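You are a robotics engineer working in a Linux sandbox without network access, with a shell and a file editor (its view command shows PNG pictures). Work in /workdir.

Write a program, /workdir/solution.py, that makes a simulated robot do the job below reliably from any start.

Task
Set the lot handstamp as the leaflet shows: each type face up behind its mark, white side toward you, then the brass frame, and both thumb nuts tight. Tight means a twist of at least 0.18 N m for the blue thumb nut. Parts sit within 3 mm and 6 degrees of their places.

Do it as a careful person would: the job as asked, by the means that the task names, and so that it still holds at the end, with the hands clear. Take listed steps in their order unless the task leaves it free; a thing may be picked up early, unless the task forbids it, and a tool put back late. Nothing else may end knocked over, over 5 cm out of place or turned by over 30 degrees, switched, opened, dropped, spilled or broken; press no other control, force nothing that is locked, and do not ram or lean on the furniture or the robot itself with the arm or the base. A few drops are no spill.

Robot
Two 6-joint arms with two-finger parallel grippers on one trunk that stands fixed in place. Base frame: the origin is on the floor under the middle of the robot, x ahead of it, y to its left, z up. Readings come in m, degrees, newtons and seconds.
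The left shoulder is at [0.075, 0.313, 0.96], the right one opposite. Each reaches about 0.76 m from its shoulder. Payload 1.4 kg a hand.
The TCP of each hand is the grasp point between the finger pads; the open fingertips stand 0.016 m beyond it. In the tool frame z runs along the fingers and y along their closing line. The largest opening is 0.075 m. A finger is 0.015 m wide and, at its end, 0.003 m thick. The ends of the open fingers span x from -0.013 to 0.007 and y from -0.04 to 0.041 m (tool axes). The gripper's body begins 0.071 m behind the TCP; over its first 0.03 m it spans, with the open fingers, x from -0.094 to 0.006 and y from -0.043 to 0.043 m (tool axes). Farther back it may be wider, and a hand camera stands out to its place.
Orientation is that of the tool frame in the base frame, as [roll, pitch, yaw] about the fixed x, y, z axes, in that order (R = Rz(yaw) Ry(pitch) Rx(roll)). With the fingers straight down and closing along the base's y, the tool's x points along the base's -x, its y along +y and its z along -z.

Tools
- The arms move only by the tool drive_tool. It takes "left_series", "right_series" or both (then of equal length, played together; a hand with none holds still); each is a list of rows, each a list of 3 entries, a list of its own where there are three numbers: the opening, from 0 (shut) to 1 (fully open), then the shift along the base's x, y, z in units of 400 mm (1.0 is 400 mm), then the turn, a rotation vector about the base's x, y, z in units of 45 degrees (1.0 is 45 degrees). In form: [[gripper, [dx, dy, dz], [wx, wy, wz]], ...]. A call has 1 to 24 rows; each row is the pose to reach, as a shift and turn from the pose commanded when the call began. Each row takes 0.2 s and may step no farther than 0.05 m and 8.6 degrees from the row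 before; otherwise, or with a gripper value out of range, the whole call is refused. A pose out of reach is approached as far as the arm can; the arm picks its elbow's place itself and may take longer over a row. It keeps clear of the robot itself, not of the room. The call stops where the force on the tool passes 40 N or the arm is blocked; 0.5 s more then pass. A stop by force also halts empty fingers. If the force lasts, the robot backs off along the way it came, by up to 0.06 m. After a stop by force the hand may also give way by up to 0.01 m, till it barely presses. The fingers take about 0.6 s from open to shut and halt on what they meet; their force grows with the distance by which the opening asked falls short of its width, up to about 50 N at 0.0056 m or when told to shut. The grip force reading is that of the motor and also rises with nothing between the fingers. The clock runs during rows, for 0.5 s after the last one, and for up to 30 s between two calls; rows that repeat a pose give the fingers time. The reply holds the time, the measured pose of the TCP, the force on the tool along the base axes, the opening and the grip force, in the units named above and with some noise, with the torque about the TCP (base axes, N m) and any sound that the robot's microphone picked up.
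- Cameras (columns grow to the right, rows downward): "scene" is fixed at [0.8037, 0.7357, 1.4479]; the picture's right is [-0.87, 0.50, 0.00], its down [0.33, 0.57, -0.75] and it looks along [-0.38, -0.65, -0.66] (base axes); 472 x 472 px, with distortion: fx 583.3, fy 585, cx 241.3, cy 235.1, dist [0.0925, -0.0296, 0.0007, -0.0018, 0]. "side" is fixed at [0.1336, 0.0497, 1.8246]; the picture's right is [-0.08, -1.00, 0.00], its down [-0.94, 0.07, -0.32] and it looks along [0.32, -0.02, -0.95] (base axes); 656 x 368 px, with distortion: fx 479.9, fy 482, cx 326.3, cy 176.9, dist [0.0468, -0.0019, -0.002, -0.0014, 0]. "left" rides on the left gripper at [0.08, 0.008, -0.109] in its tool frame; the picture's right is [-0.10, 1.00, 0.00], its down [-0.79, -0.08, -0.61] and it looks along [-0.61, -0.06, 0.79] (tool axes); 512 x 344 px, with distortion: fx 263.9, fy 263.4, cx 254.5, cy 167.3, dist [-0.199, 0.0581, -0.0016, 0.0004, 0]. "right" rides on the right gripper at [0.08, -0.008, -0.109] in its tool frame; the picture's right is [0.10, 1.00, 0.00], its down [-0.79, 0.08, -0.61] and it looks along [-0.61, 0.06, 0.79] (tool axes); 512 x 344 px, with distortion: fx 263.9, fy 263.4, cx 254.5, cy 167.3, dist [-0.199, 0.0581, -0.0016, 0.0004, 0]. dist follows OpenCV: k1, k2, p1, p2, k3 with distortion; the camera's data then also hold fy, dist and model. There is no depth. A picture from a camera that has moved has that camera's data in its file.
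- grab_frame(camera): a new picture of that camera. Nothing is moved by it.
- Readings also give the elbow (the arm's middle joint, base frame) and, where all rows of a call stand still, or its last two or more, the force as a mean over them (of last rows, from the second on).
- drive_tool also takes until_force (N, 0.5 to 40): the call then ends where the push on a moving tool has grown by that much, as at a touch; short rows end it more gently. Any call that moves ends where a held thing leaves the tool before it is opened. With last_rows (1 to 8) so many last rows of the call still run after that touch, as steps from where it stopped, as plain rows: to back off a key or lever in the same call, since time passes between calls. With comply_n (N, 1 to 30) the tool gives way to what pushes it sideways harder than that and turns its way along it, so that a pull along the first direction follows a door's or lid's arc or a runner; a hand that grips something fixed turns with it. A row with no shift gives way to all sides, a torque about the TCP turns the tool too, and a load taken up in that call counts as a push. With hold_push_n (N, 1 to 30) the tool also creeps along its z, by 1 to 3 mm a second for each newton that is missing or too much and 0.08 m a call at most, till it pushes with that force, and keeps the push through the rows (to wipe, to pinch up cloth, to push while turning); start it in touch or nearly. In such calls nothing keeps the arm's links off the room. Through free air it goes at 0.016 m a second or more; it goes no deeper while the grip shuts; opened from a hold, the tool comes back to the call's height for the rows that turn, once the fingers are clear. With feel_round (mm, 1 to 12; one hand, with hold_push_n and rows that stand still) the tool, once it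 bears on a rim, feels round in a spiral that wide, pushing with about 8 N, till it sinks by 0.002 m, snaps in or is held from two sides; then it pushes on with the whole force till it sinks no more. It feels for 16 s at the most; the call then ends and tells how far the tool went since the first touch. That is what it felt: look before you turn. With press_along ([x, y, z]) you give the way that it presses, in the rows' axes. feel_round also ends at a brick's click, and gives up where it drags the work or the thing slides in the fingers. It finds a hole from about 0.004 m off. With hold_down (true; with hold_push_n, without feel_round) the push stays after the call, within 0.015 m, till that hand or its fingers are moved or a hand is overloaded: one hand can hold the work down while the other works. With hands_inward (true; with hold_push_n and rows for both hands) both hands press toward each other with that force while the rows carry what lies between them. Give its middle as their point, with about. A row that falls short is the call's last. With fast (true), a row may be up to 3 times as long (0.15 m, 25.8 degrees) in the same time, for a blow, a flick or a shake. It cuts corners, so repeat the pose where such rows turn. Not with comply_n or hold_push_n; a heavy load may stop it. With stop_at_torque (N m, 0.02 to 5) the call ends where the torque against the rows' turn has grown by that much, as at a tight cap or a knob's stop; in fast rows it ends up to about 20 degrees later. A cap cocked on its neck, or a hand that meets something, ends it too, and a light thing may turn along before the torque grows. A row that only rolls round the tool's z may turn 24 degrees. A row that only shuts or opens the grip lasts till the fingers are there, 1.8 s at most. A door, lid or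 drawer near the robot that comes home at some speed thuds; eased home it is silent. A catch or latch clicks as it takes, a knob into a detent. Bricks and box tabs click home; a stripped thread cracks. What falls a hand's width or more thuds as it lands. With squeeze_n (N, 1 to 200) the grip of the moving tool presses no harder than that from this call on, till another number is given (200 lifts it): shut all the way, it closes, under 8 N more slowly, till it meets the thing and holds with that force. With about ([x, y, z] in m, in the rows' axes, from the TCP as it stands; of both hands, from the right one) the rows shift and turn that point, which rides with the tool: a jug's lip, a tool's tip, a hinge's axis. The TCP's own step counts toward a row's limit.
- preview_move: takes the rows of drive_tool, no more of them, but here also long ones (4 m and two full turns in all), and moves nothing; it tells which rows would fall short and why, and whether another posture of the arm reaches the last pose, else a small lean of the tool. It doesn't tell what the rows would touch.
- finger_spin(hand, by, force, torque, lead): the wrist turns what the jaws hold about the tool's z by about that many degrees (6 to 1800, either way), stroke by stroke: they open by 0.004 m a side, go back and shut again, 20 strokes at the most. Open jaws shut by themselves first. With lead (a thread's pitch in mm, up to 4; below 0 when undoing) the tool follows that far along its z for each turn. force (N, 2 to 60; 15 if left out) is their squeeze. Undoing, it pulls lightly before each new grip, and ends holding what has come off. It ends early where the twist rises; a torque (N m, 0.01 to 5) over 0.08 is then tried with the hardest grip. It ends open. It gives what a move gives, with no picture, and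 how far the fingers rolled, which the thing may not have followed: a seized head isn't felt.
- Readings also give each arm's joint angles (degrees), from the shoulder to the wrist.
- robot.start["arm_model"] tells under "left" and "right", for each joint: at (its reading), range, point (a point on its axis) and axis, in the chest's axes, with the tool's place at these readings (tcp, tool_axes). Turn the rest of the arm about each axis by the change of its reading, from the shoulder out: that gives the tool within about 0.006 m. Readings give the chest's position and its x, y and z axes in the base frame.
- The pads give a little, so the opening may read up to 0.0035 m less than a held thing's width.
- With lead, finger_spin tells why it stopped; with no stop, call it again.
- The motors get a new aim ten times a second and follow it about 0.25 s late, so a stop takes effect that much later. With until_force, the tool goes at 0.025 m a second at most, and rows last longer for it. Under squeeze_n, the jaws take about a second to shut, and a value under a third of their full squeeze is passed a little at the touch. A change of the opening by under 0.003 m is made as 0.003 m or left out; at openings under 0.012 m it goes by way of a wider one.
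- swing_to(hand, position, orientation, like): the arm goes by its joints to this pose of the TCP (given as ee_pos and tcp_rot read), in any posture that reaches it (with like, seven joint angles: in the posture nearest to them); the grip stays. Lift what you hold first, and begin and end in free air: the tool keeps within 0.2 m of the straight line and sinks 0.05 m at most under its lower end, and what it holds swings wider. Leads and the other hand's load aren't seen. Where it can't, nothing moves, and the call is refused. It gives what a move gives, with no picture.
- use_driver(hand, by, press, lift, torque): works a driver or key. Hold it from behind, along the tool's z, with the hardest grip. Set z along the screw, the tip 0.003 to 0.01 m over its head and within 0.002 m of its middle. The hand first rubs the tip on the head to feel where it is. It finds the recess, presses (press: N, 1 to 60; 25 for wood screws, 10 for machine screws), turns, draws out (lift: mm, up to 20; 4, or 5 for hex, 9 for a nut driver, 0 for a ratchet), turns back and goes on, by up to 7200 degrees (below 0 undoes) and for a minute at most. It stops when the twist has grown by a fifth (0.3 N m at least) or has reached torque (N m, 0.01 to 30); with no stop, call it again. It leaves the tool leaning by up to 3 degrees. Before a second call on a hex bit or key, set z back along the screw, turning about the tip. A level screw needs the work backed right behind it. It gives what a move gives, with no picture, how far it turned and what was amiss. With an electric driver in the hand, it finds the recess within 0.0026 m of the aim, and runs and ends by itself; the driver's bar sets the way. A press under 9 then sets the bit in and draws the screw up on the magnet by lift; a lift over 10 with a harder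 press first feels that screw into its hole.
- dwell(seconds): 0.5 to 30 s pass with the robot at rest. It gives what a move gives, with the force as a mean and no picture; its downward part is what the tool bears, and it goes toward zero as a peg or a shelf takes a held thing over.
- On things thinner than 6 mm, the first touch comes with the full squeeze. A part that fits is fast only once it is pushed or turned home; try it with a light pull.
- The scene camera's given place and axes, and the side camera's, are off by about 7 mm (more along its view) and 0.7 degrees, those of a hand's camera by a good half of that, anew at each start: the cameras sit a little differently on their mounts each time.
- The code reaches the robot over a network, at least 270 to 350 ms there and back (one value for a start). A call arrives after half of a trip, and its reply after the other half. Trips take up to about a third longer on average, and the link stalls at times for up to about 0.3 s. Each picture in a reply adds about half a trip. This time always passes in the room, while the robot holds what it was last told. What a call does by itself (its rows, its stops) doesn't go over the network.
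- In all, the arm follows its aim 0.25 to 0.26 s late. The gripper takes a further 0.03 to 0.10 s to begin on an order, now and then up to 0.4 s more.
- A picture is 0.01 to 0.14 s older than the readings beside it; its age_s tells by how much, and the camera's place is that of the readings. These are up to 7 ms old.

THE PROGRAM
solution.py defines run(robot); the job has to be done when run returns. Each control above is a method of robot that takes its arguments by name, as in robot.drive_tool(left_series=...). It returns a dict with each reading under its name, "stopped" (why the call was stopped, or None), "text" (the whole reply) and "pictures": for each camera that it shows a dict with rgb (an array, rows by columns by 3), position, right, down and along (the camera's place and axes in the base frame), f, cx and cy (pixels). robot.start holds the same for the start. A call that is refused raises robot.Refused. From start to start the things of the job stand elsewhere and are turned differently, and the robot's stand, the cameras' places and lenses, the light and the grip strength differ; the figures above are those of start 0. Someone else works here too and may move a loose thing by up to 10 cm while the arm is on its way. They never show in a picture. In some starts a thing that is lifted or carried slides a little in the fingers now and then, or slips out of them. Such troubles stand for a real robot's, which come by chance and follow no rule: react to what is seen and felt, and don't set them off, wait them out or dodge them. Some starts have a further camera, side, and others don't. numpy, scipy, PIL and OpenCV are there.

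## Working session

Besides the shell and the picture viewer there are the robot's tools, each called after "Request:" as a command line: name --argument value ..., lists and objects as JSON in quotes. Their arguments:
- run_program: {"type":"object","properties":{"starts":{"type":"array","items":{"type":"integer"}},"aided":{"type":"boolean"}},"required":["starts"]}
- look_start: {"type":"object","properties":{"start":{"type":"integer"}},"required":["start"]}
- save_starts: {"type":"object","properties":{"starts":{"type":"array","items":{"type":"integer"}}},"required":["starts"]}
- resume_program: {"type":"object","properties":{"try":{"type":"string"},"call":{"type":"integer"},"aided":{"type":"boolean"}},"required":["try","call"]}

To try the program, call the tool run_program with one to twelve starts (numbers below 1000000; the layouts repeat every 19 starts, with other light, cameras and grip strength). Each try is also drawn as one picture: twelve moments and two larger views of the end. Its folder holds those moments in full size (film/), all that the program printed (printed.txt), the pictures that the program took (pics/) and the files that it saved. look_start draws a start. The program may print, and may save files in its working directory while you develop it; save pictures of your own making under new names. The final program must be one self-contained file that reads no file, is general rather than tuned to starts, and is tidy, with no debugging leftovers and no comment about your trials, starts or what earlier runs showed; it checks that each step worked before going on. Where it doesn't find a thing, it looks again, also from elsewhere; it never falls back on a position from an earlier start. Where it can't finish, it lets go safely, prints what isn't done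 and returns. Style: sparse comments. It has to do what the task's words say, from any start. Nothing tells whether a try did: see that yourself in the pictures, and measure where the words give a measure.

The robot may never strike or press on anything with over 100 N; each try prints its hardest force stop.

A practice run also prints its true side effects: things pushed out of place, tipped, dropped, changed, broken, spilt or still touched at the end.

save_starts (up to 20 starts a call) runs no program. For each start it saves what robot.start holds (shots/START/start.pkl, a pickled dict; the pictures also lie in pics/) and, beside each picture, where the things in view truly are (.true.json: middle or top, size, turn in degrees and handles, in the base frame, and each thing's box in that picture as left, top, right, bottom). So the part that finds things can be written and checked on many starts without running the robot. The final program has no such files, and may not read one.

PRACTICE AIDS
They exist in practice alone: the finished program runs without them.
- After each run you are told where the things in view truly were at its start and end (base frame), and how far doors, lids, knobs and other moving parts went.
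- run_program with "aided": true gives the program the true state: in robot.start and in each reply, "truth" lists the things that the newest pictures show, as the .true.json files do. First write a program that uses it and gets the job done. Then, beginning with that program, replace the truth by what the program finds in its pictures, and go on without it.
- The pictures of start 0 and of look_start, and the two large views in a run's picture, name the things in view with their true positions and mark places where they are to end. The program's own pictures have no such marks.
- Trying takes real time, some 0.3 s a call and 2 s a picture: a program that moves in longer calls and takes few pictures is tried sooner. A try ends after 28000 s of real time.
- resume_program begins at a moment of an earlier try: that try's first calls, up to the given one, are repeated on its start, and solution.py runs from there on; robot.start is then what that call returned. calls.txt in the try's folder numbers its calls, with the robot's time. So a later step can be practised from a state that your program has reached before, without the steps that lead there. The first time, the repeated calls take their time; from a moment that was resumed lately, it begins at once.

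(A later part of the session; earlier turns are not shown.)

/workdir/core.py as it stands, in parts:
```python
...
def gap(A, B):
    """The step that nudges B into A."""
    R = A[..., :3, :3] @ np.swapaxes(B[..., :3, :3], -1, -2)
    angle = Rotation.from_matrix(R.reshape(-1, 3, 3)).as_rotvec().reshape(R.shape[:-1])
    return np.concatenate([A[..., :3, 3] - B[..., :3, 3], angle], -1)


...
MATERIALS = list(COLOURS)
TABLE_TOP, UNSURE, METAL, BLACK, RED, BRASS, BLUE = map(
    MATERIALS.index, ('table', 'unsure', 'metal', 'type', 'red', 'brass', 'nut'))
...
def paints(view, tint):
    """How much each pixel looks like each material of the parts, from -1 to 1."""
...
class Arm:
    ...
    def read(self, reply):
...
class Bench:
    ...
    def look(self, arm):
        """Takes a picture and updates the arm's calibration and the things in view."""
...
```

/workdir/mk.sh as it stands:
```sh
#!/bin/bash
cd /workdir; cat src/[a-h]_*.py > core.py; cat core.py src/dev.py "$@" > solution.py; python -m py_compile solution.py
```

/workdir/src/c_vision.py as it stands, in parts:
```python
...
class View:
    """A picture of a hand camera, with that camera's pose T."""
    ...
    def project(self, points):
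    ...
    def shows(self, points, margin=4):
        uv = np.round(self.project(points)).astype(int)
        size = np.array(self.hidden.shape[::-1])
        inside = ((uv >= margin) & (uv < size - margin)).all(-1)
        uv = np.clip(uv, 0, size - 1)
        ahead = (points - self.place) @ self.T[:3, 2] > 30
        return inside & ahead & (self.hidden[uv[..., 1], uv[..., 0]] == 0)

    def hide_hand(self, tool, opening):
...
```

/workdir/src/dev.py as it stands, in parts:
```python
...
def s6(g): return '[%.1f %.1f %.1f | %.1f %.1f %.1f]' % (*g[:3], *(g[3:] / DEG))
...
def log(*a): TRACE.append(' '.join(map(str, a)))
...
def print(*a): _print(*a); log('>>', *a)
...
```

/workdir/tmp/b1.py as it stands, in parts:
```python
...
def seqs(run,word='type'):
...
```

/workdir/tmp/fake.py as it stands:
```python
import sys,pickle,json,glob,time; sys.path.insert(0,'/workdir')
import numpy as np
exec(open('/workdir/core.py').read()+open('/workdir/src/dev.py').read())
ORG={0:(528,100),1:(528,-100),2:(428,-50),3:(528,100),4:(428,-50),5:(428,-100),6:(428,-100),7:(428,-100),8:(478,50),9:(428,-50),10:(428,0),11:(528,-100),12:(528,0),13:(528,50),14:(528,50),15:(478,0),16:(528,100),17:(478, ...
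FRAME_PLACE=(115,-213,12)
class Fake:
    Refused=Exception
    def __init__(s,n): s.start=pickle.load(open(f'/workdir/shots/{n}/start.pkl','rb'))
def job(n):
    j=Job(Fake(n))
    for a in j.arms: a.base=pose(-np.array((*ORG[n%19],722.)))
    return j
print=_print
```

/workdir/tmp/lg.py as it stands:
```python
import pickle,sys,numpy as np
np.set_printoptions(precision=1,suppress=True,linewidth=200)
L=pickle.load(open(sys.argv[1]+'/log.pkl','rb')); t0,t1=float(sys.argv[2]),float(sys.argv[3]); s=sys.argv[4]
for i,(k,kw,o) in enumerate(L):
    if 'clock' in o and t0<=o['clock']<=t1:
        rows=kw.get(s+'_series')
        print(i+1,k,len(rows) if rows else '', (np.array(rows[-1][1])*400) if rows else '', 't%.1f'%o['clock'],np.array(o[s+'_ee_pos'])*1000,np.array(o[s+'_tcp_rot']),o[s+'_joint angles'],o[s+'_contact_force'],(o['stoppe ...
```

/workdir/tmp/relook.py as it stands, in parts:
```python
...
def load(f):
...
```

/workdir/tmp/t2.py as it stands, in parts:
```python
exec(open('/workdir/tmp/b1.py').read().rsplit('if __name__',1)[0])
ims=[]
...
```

```bash
cd /workdir; ./mk.sh; python tmp/b3.py runs/060_start252 runs/060_start250 runs/060_start258 runs/060_start262 2>&1 | cut -c1-200; python tmp/lg.py 060_start252 236 242 right | cut -c1-400; cat tmp/b1.py | head -40
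```

```text
060 k029 9 [-142.  233.   -2.] 100 2/1(1.22) 1/-2(1.34)! 10s
060 k043 9 [-111.    2.   -2.] 100 - 5/-16(0.89) - - - - - 34s
060 k098 7 [-190.  131.   -5.] 90 - 5/14(0.94) 3/2(1.05) - 5/6(0.93) 1/-0(1.21) 2/20(0.89) - 62s
060 k031 O [-113.  -10.   -5.] 90 2/0(1.45) 1/1(1.54)! 6s
060 k039 O [-60.   0.   7.] 90 2/-1(1.47) 4s
060 k067 T [-59. -56.   7.] 90 1/-1(1.47) 0/1(1.31)! 11s
060 k105 2 [  9. 172.  11.] 103 3/-4(1.48) 1/0(1.36)! 6/-5(1.38) 15s
060 k114 2 [-113.  -39.   -2.] 100 12/47(0.84) 2/2(1.25) 2/2(1.34)! 11s
060 k145 9 [-190.   75.   -5.] 90 28/80(0.99) 16/-38(0.93) 5/1(0.81) 7/-1(1.06) 8/27(0.86) 7/0(1.02) 7/-2(0.94) 7/-1(0.83) 64s
060 k264 9 [-184.   78.   -5.] 90 8/22(1.01) - 2/0(1.05) 15s
060 k077 7 [-148.  240.   -5.] 90 15/-47(0.92) 12/48(1.06) - 7/4(0.96) 7/-1(1.03) 1/-0(1.50) 1/0(1.51)! 51s
060 k086 7 [-120.  286.   -5.] 90 - - 6/18(1.40) 15/59(1.13) 13/53(1.26) 6/2(1.24) 28s
060 k126 T [  13. -236.   10.] 100 - 13/58(1.08) 1/0(1.16) 1/0(1.39)! 22s
060 k015 3 [  8. 191.  11.] 104 9/-4(1.26) 1/3(1.36) 1/3(1.33)! 12/53(0.92) - - 1/1(1.43) 1/0(1.44)! 50s
import re,glob
exec(open('/workdir/tmp/relook.py').read().rsplit('if __name__',1)[0])
def seqs(run,word='type'):
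    out=[];k=None;last=None
    for l in open(run+'/trace.txt'):
        m=re.match(r'    (k\d+) ',l)
        if m: k=m[1]
        m=re.search(r'spot %s.*TRUE (\w+)(\[[^]]*\]) y(-?\d+) t(\d+)'%word,l)
        if m:
            c=np.array(m[2][1:-1].split(),float)
            if last is None or norm(c-last)>3: out.append((m[1],c,int(m[4]),[])); last=c
            p=pickle.load(open(f'{run}/{k}.pkl','rb')); v=View(p['pic'],p['T']); v.hide_hand(p['tool'],p['opening'])
            if v.shows(c[None],10)[0] and norm(c-v.place)<350: out[-1][3].append(k)
    return out
if __name__=='__main__':
    ims=[]
    for run in sorted(glob.glob('runs/056*')):
        for n,c,t,ks in seqs(run):
            print(run,n,c,t,len(ks),ks[:8])
            row=[]
            for k in (ks*4)[:4]:
                j,arm,p=load(f'{run}/{k}.pkl'); j.look(arm); v=j.view; pa=paints(v,arm.tint); u=v.project(c[None])[0]
                a=(255*(v.rgb[:,:,::-1]/255)**.7).astype(np.uint8); b=(np.dstack([pa[MATERIALS.index('label')],pa[BLACK],pa[RED]]).clip(0)*255).astype(np.uint8)
                row+=[cv2.resize(cv2.getRectSubPix(x,(100,100),tuple(u))[::-1,::-1],None,fx=1.8,fy=1.8) for x in (a,b)]
            ims.append(np.hstack(row))
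    cv2.imwrite('tmp/v.png',np.vstack(ims))Traceback (most recent call last):
  File "/workdir/tmp/lg.py", line 3, in <module>
    L=pickle.load(open(sys.argv[1]+'/log.pkl','rb')); t0,t1=float(sys.argv[2]),float(sys.argv[3]); s=sys.argv[4]
                  ~~~~^^^^^^^^^^^^^^^^^^^^^^^^^^^^^
FileNotFoundError: [Errno 2] No such file or directory: '060_start252/log.pkl'
```

View /workdir/tmp/v.png

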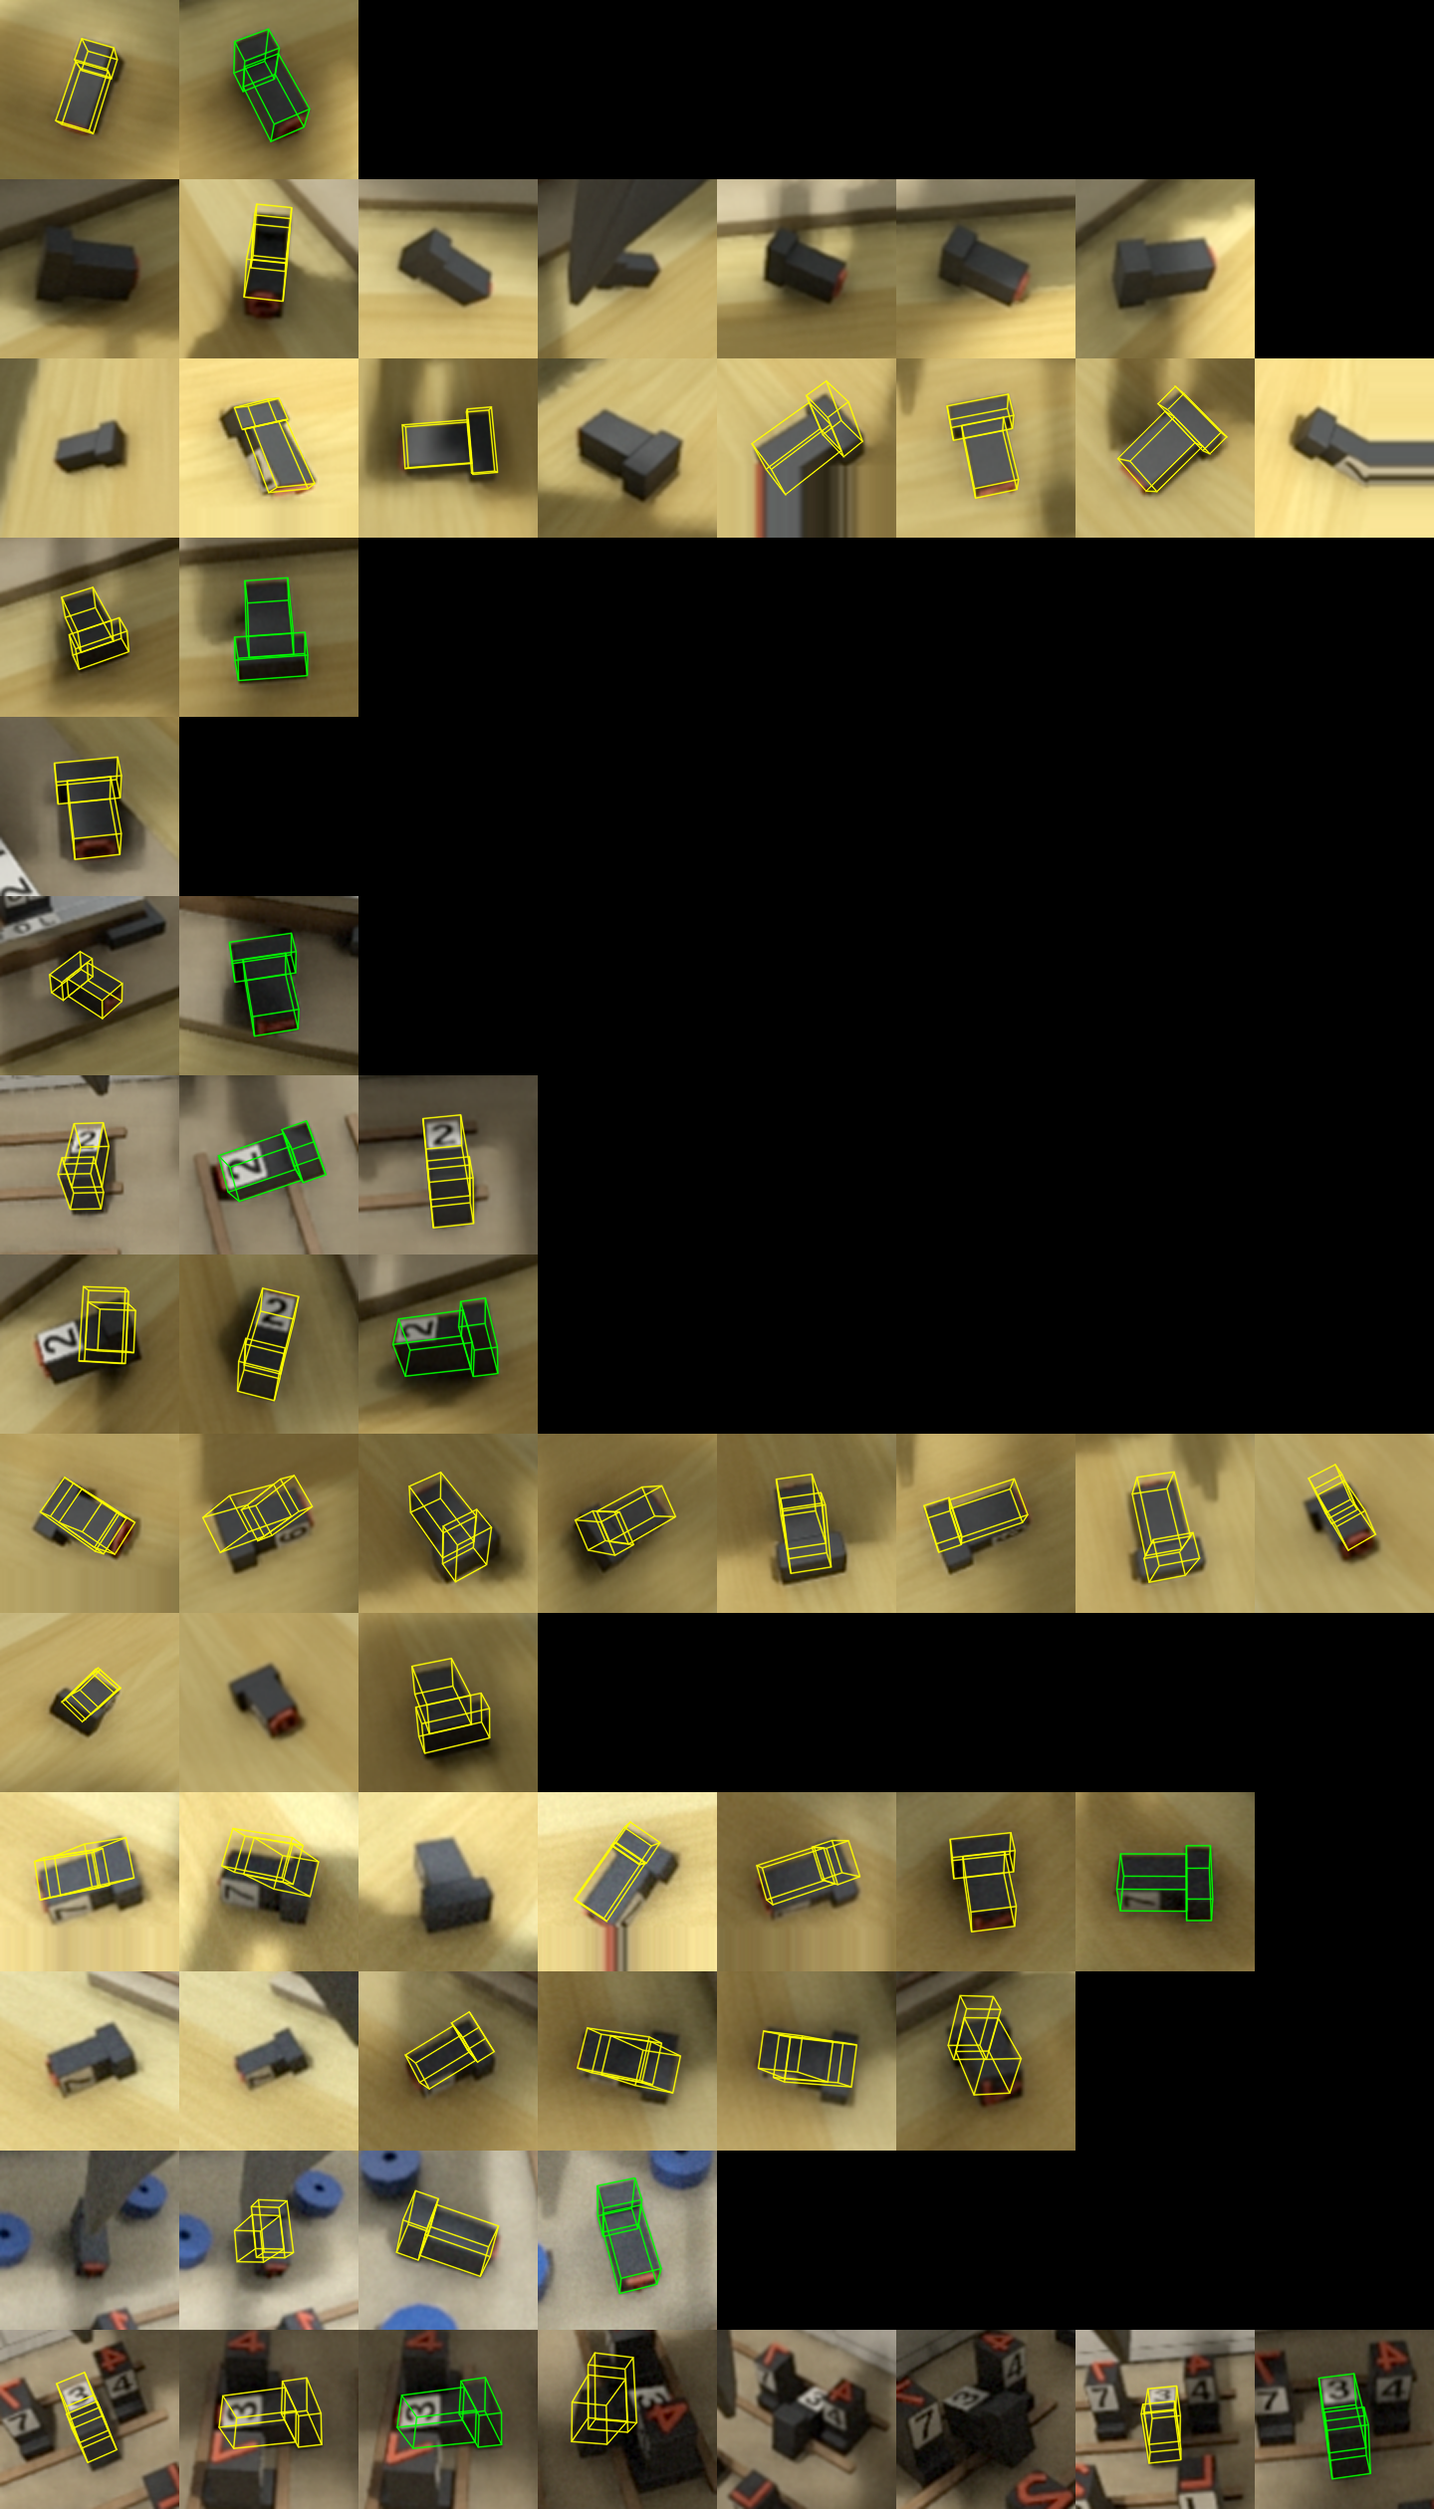

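```bash
cd /workdir; cat > tmp/b5.py <<'E'
exec(open('/workdir/tmp/b1.py').read().rsplit('if __name__',1)[0])
ims=[]
for run,first in (('252','k043'),('252','k098'),('250','k145'),('258','k077'),('258','k086')):
    run='runs/060_start'+run
    for n,c,t,ks in seqs(run):
        if ks[0]!=first: continue
        row=[]
        for k in ks[:4]:
            j,arm,p=load(f'{run}/{k}.pkl'); j.look(arm); v=j.view; pa=paints(v,arm.tint); u=v.project(c[None])[0]
            a=(255*(v.rgb[:,:,::-1]/255)**.7).astype(np.uint8); b=(np.dstack([pa[MATERIALS.index('label')],pa[BLACK],pa[RED]]).clip(0)*255).astype(np.uint8)
            row+=[cv2.resize(cv2.getRectSubPix(x,(100,100),tuple(u))[::-1,::-1],None,fx=1.8,fy=1.8) for x in (a,b)]
            L=np.log(v.smooth+10)-arm.tint; x,y=np.round(u).astype(int); w=L[max(y-8,0):y+9,x-8:x+9].reshape(-1,3); lev=w.mean(1); d=w[lev<np.percentile(lev,25)].mean(0)
            ring=np.median(L[max(y-40,0):y+41,max(x-40,0):x+41].reshape(-1,3),0)
            print(run[-3:],k,'dark lev %.2f cool %.2f | ring lev %.2f cool %.2f'%(d.mean(),d[2]-d[0],ring.mean(),ring[2]-ring[0]),'cam err', s6(gap(v.T,p['T'])), '%.2f'%j.share)
        ims.append(np.hstack(row))
cv2.imwrite('tmp/v.png',np.vstack(ims))
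E
python tmp/b5.py; python tmp/lg.py runs/060_start252 236 242 right | cut -c1-400; sed -n 1,400p src/c_vision.py | sed -n '/^def fit_body/,/^def adjust/p'
```

```text
252 k043 dark lev -2.06 cool -0.09 | ring lev -1.00 cool -0.40 cam err [0.0 0.0 -0.0 | -0.0 -0.0 -0.0] 0.76
252 k044 dark lev -1.92 cool 0.30 | ring lev -0.52 cool -0.39 cam err [-0.0 0.0 -0.0 | -0.0 -0.0 -0.0] 0.71
252 k045 dark lev -1.45 cool -0.06 | ring lev -0.10 cool -0.37 cam err [0.0 0.0 -0.0 | -0.0 -0.0 0.0] 0.82
252 k046 dark lev -1.66 cool -0.14 | ring lev -0.39 cool -0.33 cam err [-0.0 -0.0 0.0 | 0.0 0.0 0.0] 0.80
252 k098 dark lev -1.82 cool -0.21 | ring lev 0.08 cool -0.40 cam err [-0.0 0.0 0.0 | -0.0 0.0 -0.0] 0.83
252 k101 dark lev -1.03 cool 0.17 | ring lev 0.02 cool -0.43 cam err [-0.0 -0.0 -0.0 | 0.0 -0.0 0.0] 0.77
252 k102 dark lev -1.77 cool 0.38 | ring lev -0.80 cool -0.42 cam err [0.0 0.0 0.0 | 0.0 0.0 -0.0] 0.83
252 k103 dark lev -1.47 cool 0.11 | ring lev -0.08 cool -0.42 cam err [-0.0 0.0 -0.0 | -0.0 -0.0 0.0] 0.71
250 k145 dark lev -0.80 cool 0.31 | ring lev -0.13 cool -0.47 cam err [-0.0 0.0 0.0 | -0.0 0.0 -0.0] 0.80
250 k146 dark lev -1.18 cool 0.21 | ring lev -0.44 cool -0.44 cam err [-0.0 0.0 -0.0 | -0.0 -0.0 -0.0] 0.68
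250 k147 dark lev -1.45 cool 0.30 | ring lev -0.69 cool -0.49 cam err [-0.0 0.0 -0.0 | -0.0 -0.0 -0.0] 0.65
250 k149 dark lev -1.33 cool 0.25 | ring lev -0.59 cool -0.52 cam err [0.0 -0.0 0.0 | 0.0 0.0 0.0] 0.74
258 k077 dark lev -1.20 cool 0.10 | ring lev 0.01 cool -0.46 cam err [0.0 0.0 0.0 | -0.0 0.0 -0.0] 0.79
258 k078 dark lev -1.94 cool 0.12 | ring lev -0.43 cool -0.43 cam err [0.0 -0.0 0.0 | -0.0 0.0 0.0] 0.83
258 k079 dark lev -1.35 cool 0.37 | ring lev -0.05 cool -0.42 cam err [0.0 -0.0 0.0 | 0.0 0.0 0.0] 0.67
258 k080 dark lev -0.96 cool 0.21 | ring lev 0.03 cool -0.46 cam err [-0.0 0.0 -0.0 | -0.0 -0.0 -0.0] 0.76
258 k086 dark lev -1.69 cool -0.15 | ring lev -0.01 cool -0.43 cam err [0.0 -0.0 0.0 | 0.0 0.0 0.0] 0.78
258 k087 dark lev -1.67 cool -0.15 | ring lev -0.01 cool -0.42 cam err [0.0 -0.0 -0.0 | 0.0 0.0 0.0] 0.81
258 k088 dark lev -1.80 cool 0.19 | ring lev -0.63 cool -0.47 cam err [0.0 0.0 0.0 | -0.0 0.0 -0.0] 0.81
258 k089 dark lev -1.78 cool 0.40 | ring lev -0.71 cool -0.47 cam err [-0.0 0.0 -0.0 | 0.0 -0.0 -0.0] 0.82
102 drive_tool 3 [ -1.3  -3.4 -28.2] t237.1 [283.  125.9 759.5] [-177.7    7.5 -179.6] [60.5, 62.8, 0.0, 58.7, 56.8, 97.6, 60.1] [1.2, 0.0, 0.3] 
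104 drive_tool 3 [ -0.2  -2.  -22.1] t239.0 [282.9 125.5 758.3] [-177.6    7.4 -179.6] [60.5, 62.8, 0.0, 58.9, 56.6, 97.6, 60.1] [-0.6, -0.1, 1.1] 
105 swing_to   t240.0 [283.3 125.5 758.6] [-177.7    7.4 -179.6] [60.4, 62.8, 0.0, 58.9, 56.6, 97.6, 60.0] [0.3, 0.2, -0.2] 
106 swing_to   t241.1 [283.3 125.1 758.6] [-177.7    7.4 -179.6] [60.4, 62.8, 0.0, 58.8, 56.7, 97.6, 60.0] [-0.6, -0.2, 0.0] 
def fit_body(views, bodies, body, reaches=(5, 4, 3, 2, 2)):
    """Moves one body alone onto its edges in some views; gives how well they fit, and its pose."""
    sights = [(view, Edges(view, [body] + [b for b in bodies if b is not body], only=[body])) for view in views]
    sights, T, shares = [sight for sight in sights if len(sight[1]) >= 12], body.T, []
    for reach in reaches:
        H, g, shares = inv(body.doubt), solve(body.doubt, gap(body.T, T)), []
        for view, edges in sights:
            offset, weight, points, rate = edges.measure(view, T[None], reach)
            J = np.c_[rate, np.cross(points - T[:3, 3], rate)]
            H, g = H + J.T @ (J * weight[:, None]), g + J.T @ (weight * offset)
            count, share = share_of(np.abs(offset) < edges.slack, view.lit, rate)
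            shares.append(share * min(count / 25, 1))
        T = nudged(T, solve(H, g))
    return sum(shares) / len(views), T


def adjust(view, edges, expected, doubt, reaches):
```

View /workdir/tmp/v.png

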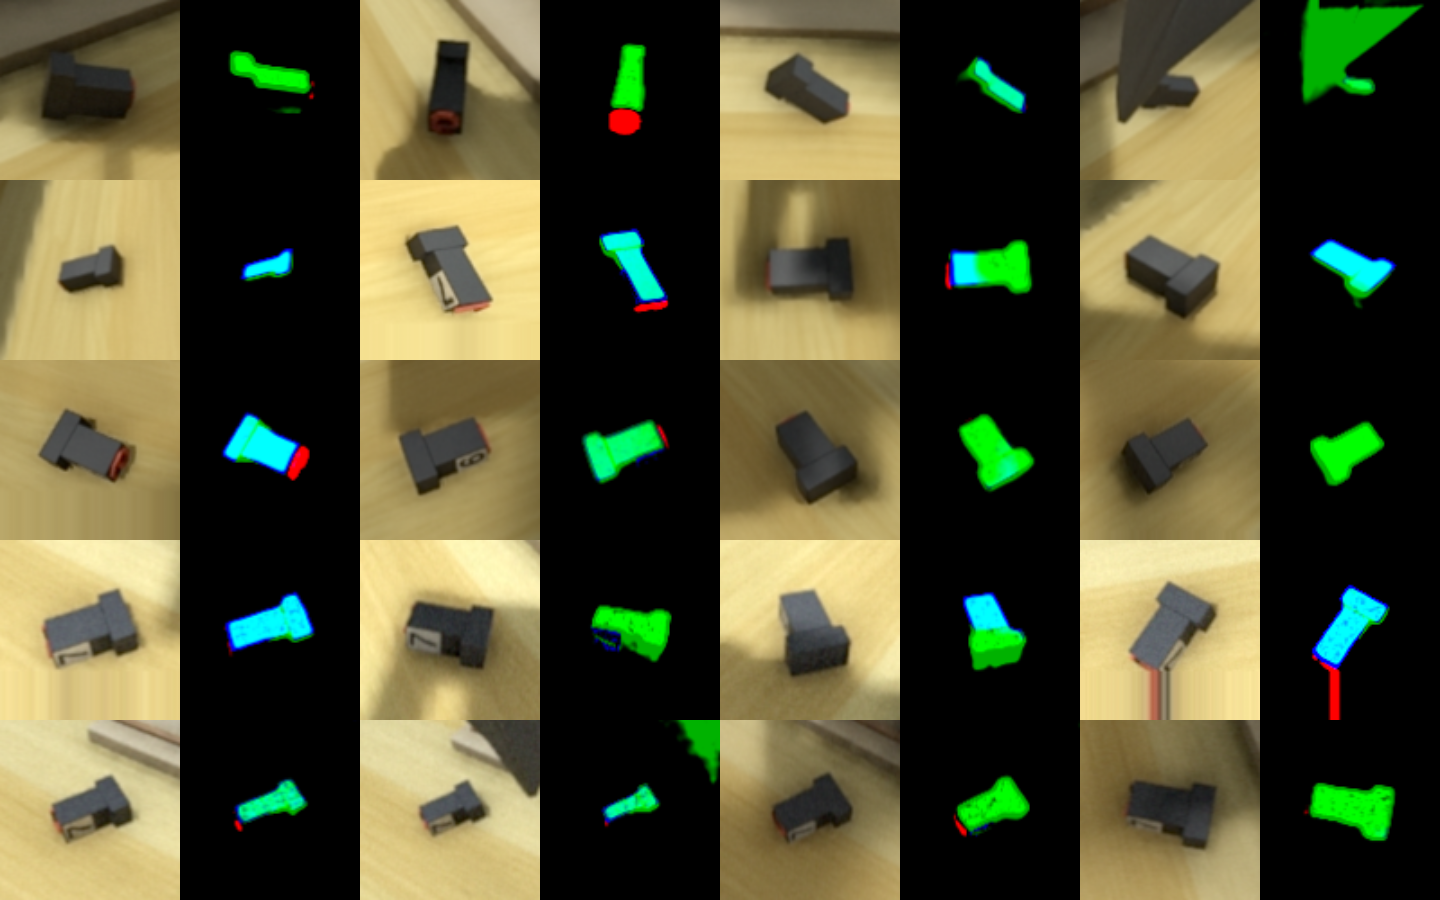

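```bash
cd /workdir; sed -n '1,/^def fit_body/p' src/c_vision.py; cat > tmp/n1.py <<'E'
import re,glob
exec(open('/workdir/tmp/relook.py').read().rsplit('if __name__',1)[0])
def seqs(run):
    out={};k=None
    for l in open(run+'/trace.txt'):
        m=re.match(r'    (k\d+) ',l)
        if m: k=m[1]
        if 'spot nut' in l:
            for m in re.finditer(r'nut(\[[^]]*\]) y(-?\d+) t(\d+)',l.split('TRUE')[1]):
                c=np.array(m[1][1:-1].split(),float); t=int(m[3])
                if t<8: continue
                key=next((q for q in out if norm(np.array(q[:3])-c)<3),(*c,t))
                p=pickle.load(open(f'{run}/{k}.pkl','rb')); v=View(p['pic'],p['T']); v.hide_hand(p['tool'],p['opening'])
                if v.shows(c[None],10)[0] and norm(c-v.place)<350: out.setdefault(key,[]).append(k)
    return [(np.array(q[:3]),q[3],ks) for q,ks in out.items()]
if __name__=='__main__':
    ims=[]
    for run in sorted(glob.glob('runs/0[56]*')):
        if not glob.glob(run+'/trace.txt'): continue
        for c,t,ks in seqs(run):
            print(run,c,t,len(ks),ks[:8])
            row=[]
            for k in (ks*8)[:8]:
                p=pickle.load(open(f'{run}/{k}.pkl','rb')); v=View(p['pic'],p['T']); u=v.project(c[None])[0]
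                a=(255*(v.rgb[:,:,::-1]/255)**.7).astype(np.uint8)
                row+=[cv2.resize(cv2.getRectSubPix(a,(72,72),tuple(u))[::-1,::-1],None,fx=2.5,fy=2.5,interpolation=cv2.INTER_CUBIC)]
            ims.append(np.hstack(row))
    cv2.imwrite('tmp/v.png',np.vstack(ims))
E
python tmp/n1.py
```

```text
# ------------------------------------------------------------------ vision

CONTRAST = np.array([[1 / 3, 1 / 3, 1 / 3], [2.5, 0, -2.5], [-2, 4, -2]])


class View:
    """A picture of a hand camera, with that camera's pose T."""

    def __init__(self, picture, T):
        self.T = T
        self.rgb = np.asarray(picture['rgb'])
        self.smooth = cv2.GaussianBlur(self.rgb.astype(np.float32), (0, 0), 0.5)
        self.focal = np.array([picture['f'], picture.get('fy', picture['f'])], float)
        self.centre = np.array([picture['cx'], picture['cy']], float)
        self.dist = np.array(picture.get('dist', np.zeros(5)), float)
        self.hidden = np.zeros(self.rgb.shape[:2], np.uint8)
        self.depths = np.full(self.hidden.shape, np.inf)

    @property
    def place(self):
        return self.T[:3, 3]

    def project(self, points):
        p = (points - self.place) @ self.T[:3, :3]
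        xy = p[..., :2] / np.maximum(p[..., 2:], 1)
        xy = xy / np.maximum(norm(xy, axis=-1, keepdims=True) / 3, 1)
        x, y = xy[..., 0], xy[..., 1]
        k1, k2, p1, p2, k3 = self.dist
        r = x * x + y * y
        g = 1 + r * (k1 + r * (k2 + r * k3))
        return np.stack([x * g + 2 * p1 * x * y + p2 * (r + 2 * x * x),
                         y * g + 2 * p2 * x * y + p1 * (r + 2 * y * y)], -1) * self.focal + self.centre

    def rays(self, pixels):
        flat = ((np.asarray(pixels, float) - self.centre) / self.focal).reshape(-1, 1, 2)
        xy = cv2.undistortPointsIter(flat, np.eye(3), self.dist, None, None, (3, 30, 1e-9))[:, 0]
        return unit(np.c_[xy, np.ones(len(xy))]) @ self.T[:3, :3].T

    def on_level(self, pixels, z):
        rays = self.rays(pixels)
        return self.place + rays * ((z - self.place[2]) / np.minimum(rays[:, 2], -1e-3))[:, None]

    def shows(self, points, margin=4):
        uv = np.round(self.project(points)).astype(int)
        size = np.array(self.hidden.shape[::-1])
        inside = ((uv >= margin) & (uv < size - margin)).all(-1)
        uv = np.clip(uv, 0, size - 1)
        ahead = (points - self.place) @ self.T[:3, 2] > 30
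        return inside & ahead & (self.hidden[uv[..., 1], uv[..., 0]] == 0)

    def hide_hand(self, tool, opening):
        fingers = finger_points(opening, np.linspace(16.5, -71, 22), 6)
        palm = np.array(list(itertools.product(np.linspace(-94, 6, 9), np.linspace(-60, 60, 9), (-64, -100))))
        near = [fingers[(fingers[:, 1] * s > 0) & (np.abs(fingers[:, 2] - z) < 6.5)]
                for s in (-1, 1) for z in np.arange(12, -70, -7)]
        for points in near + [palm]:
            hull = cv2.convexHull(np.round(self.project(carried(tool, points))).astype(np.int32))
            cv2.fillConvexPoly(self.hidden, hull, 1)
        self.hidden = cv2.dilate(self.hidden, np.ones((5, 5), np.uint8))

    def hide_behind(self, boxes):
        rows, columns = np.mgrid[:self.hidden.shape[0]:2, :self.hidden.shape[1]:2]
        reach = boxes.cast(self.place, self.rays(np.c_[columns.ravel(), rows.ravel()]))[0]
        self.depths = cv2.resize(reach.reshape(rows.shape), self.hidden.shape[::-1], interpolation=cv2.INTER_NEAREST)

    def sample(self, uv, image=None):
        uv = uv.astype(np.float32)
        return cv2.remap(self.smooth if image is None else image, uv[..., 0], uv[..., 1], cv2.INTER_CUBIC,
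                         borderMode=cv2.BORDER_REPLICATE)

    def across(self, points, tangents):
        """Pixels of edge points, the edges' normals there, and pixels moved per mm."""
        uv = self.project(points)
        motion = np.stack([self.project(points + 0.01 * axis) - uv for axis in np.eye(3)], 1) / 0.01
        along = unit(np.einsum('nk,nkj->nj', tangents, motion))
        normal = np.c_[-along[:, 1], along[:, 0]]
        return uv, normal, np.einsum('nkj,nj->nk', motion, normal)

    def seek(self, uv, normal, expected, shiny, reach):
        """Offsets along the normals to edges of the expected contrast, and their weights."""
        steps = np.arange(-reach - 2, reach + 2.01, 0.5)
        line = uv[:, None] + steps[None, :, None] * normal[:, None]
        side = np.c_[normal[:, 1], -normal[:, 0]][:, None]
        profile = sum(self.sample(line + k * side) for k in (-1, 0, 1)) / 3
        logs = np.log(np.maximum(profile, 0) + 8)
        found = (logs[:, 6:] - logs[:, :-6]) @ CONTRAST.T
        alike = (unit(found) * unit(expected)[:, None]).sum(2) > 0.4
        same_hue = (unit(found[..., 1:]) * unit(expected[:, 1:])[:, None]).sum(2) > 0.6
        good = (norm(found, axis=2) > 0.12) & (alike | (shiny != 0)[:, None] & same_hue | (shiny[:, None] * found[..., 0] > 0.7))
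        slope = norm(profile[:, 4:-2] - profile[:, 2:-4], axis=2)
        before, here, after = slope[:, :-2], slope[:, 1:-1], slope[:, 2:]
        peak = (here >= before) & (here > after) & (here > 4) & good[:, 1:-1]
        offset = steps[4:-4] + 0.25 * (after - before) / np.maximum(2 * here - before - after, 1e-6)
        merit = np.minimum(here / (slope.max(1, keepdims=True) + 1e-6), 0.6)
        merit = np.where(peak, merit * np.exp(-0.85 * np.minimum((offset / reach) ** 2, 9)), 0)
        each, best = np.arange(len(uv)), merit.argmax(1)
        weight = (merit[each, best] > 0) * np.minimum(here[each, best] / 25, 1)
        offset = np.where(weight > 0, offset[each, best], reach)
        middle = len(steps) // 2
        self.lit = profile[:, middle - 4:middle + 5].max((1, 2)) > 32
        return offset, weight


class Edges:
    """Points on those edges of some bodies that should show in a view."""

    def __init__(self, view, bodies, spacing=3.0, only=None):
        self.bodies = bodies
        wanted = np.array([only is None or body in only for body in bodies])
        scene = Boxes([b for body in bodies for b in body.looks.placed(body.T)])
        owner = np.repeat(np.arange(len(bodies)), [12 * len(body.looks) for body in bodies])
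        ends = carried(scene.T, scene.half[:, None] * CORNERS)[:, BOX_EDGES].reshape(-1, 2, 3)
        start, span = ends[:, 0], ends[:, 1] - ends[:, 0]
        length = norm(span, axis=1)
        nearest = np.clip(((view.place - start) * span).sum(1) / length ** 2, 0, 1)
        distance = norm(start + span * nearest[:, None] - view.place, axis=1)
        count = np.minimum(length / distance * view.focal[0] / (spacing * (1 + (length > 30))), 70).astype(int)
        count *= wanted[owner] & ~np.isin(scene.material, [TABLE_TOP, UNSURE]).repeat(12)
        edge = np.repeat(np.arange(len(count)), count)
        part = (np.arange(len(edge)) - np.repeat(np.cumsum(count) - count, count) + 0.5) / count[edge]
        points, tangents, owner = start[edge] + span[edge] * part[:, None], unit(span[edge]), owner[edge]
        for i in np.flatnonzero(wanted):
            sight = carried(bodies[i].T, bodies[i].print_edges[:, 0]) - view.place
            printed = bodies[i].print_edges[view.focal[0] * norm(np.cross(sight, Y), axis=1) > 0.8 * (sight ** 2).sum(1)]
            points = np.vstack([points, carried(bodies[i].T, printed[:, 0])])
            tangents = np.vstack([tangents, printed[:, 1] @ bodies[i].T[:3, :3].T])
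            owner = np.r_[owner, np.full(len(printed), i)]
        some = np.flatnonzero(view.shows(points))
        sight = points[some] - view.place
        some = some[scene.cast(view.place, unit(sight))[0] > norm(sight, axis=1) - 0.4]
        rays = unit(points[some] - view.place)
        aside = unit(np.cross(rays, tangents[some]))
        colours, kinds = [], []
        for pixels in (-1.3, -0.15, 0.15, 1.3):
            reach, first, normal = scene.cast(view.place, rays + aside * pixels / view.focal[0])
            colours.append(LOG_COLOURS[scene.material[first], (normal[:, 2] < 0.7).astype(int)])
            kinds.append(np.where(np.isfinite(reach), scene.material[first], UNSURE))
        colours, kinds = np.array(colours), np.array(kinds)
        expected = (colours[3] - colours[0]) @ CONTRAST.T
        expected[some >= len(edge)] = X
        keep = ((kinds[0] == kinds[1]) & (kinds[2] == kinds[3]) & (kinds != UNSURE).all(0)
                & (norm(colours[0] - colours[1], axis=1) < 0.6) & (norm(colours[2] - colours[3], axis=1) < 0.6)
                & (norm(expected, axis=1) > 0.45))
        some = some[keep]
        self.owner, self.expected = owner[some], expected[keep]
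        gloss = (kinds == METAL) + 2 * (kinds == BRASS)
        self.shiny = (np.sign(gloss[3] - gloss[0]) * (kinds != BLACK).all(0))[keep]
        self.slack = (1 + (kinds == RED).any(0))[keep]
        back = inv(np.array([body.T for body in bodies]))[self.owner]
        self.points = carried(back, points[some, None])[:, 0]
        self.tangents = (back[:, :3, :3] @ tangents[some, :, None])[..., 0]

    def __len__(self):
        return len(self.owner)

    def measure(self, view, poses, reach):
        """Offsets, weights, points, and each offset's change per mm that its point moves."""
        T = poses[self.owner]
        points = carried(T, self.points[:, None])[:, 0]
        uv, normal, rate = view.across(points, (T[:, :3, :3] @ self.tangents[..., None])[..., 0])
        offset, weight = view.seek(uv, normal, self.expected, self.shiny, reach)
        return offset, 2.5 * weight / (1 + (offset / (0.3 * reach)) ** 2) * min(1, (3 / reach) ** 2), points, rate


def share_of(fits, lit, rate):
    """How many edge points could be judged, and the share that fit in the worse direction."""
    judged = fits | lit
    tells = unit(rate[:, :2]) ** 2
    return judged.sum(), ((fits @ tells + 2 * fits.sum() / max(judged.sum(), 1)) / (judged @ tells + 2)).min()


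def align(view, edges, expected, doubt, reaches):
    """Moves the camera alone onto the edges; gives the share of them that fit."""
    poses = np.array([body.T for body in edges.bodies])
    for reach in reaches:
        offset, weight, points, rate = edges.measure(view, poses, reach)
        J = -np.c_[rate, np.cross(points - view.place, rate)]
        view.T = nudged(view.T, solve(J.T @ (J * weight[:, None]) + inv(doubt),
                                      J.T @ (weight * offset) + solve(doubt, gap(expected, view.T))))
    return share_of(np.abs(offset) < edges.slack, view.lit, rate)[1]


def fit_body(views, bodies, body, reaches=(5, 4, 3, 2, 2)):
runs/057_start222 [-113.   12.   -6.] 180 5 ['k264', 'k285', 'k287', 'k289', 'k291']
runs/060_start250 [  -4. -140.    6.] 180 17 ['k350', 'k351', 'k352', 'k353', 'k355', 'k356', 'k357', 'k358']
runs/060_start254 [ -27. -136.   12.] 90 25 ['k195', 'k196', 'k197', 'k203', 'k204', 'k205', 'k206', 'k207']
runs/060_start254 [-118.   -6.    0.] 90 29 ['k251', 'k252', 'k266', 'k269', 'k272', 'k273', 'k280', 'k281']
runs/060_start258 [ -48. -198.   12.] 90 65 ['k215', 'k216', 'k217', 'k218', 'k219', 'k220', 'k221', 'k222']
```

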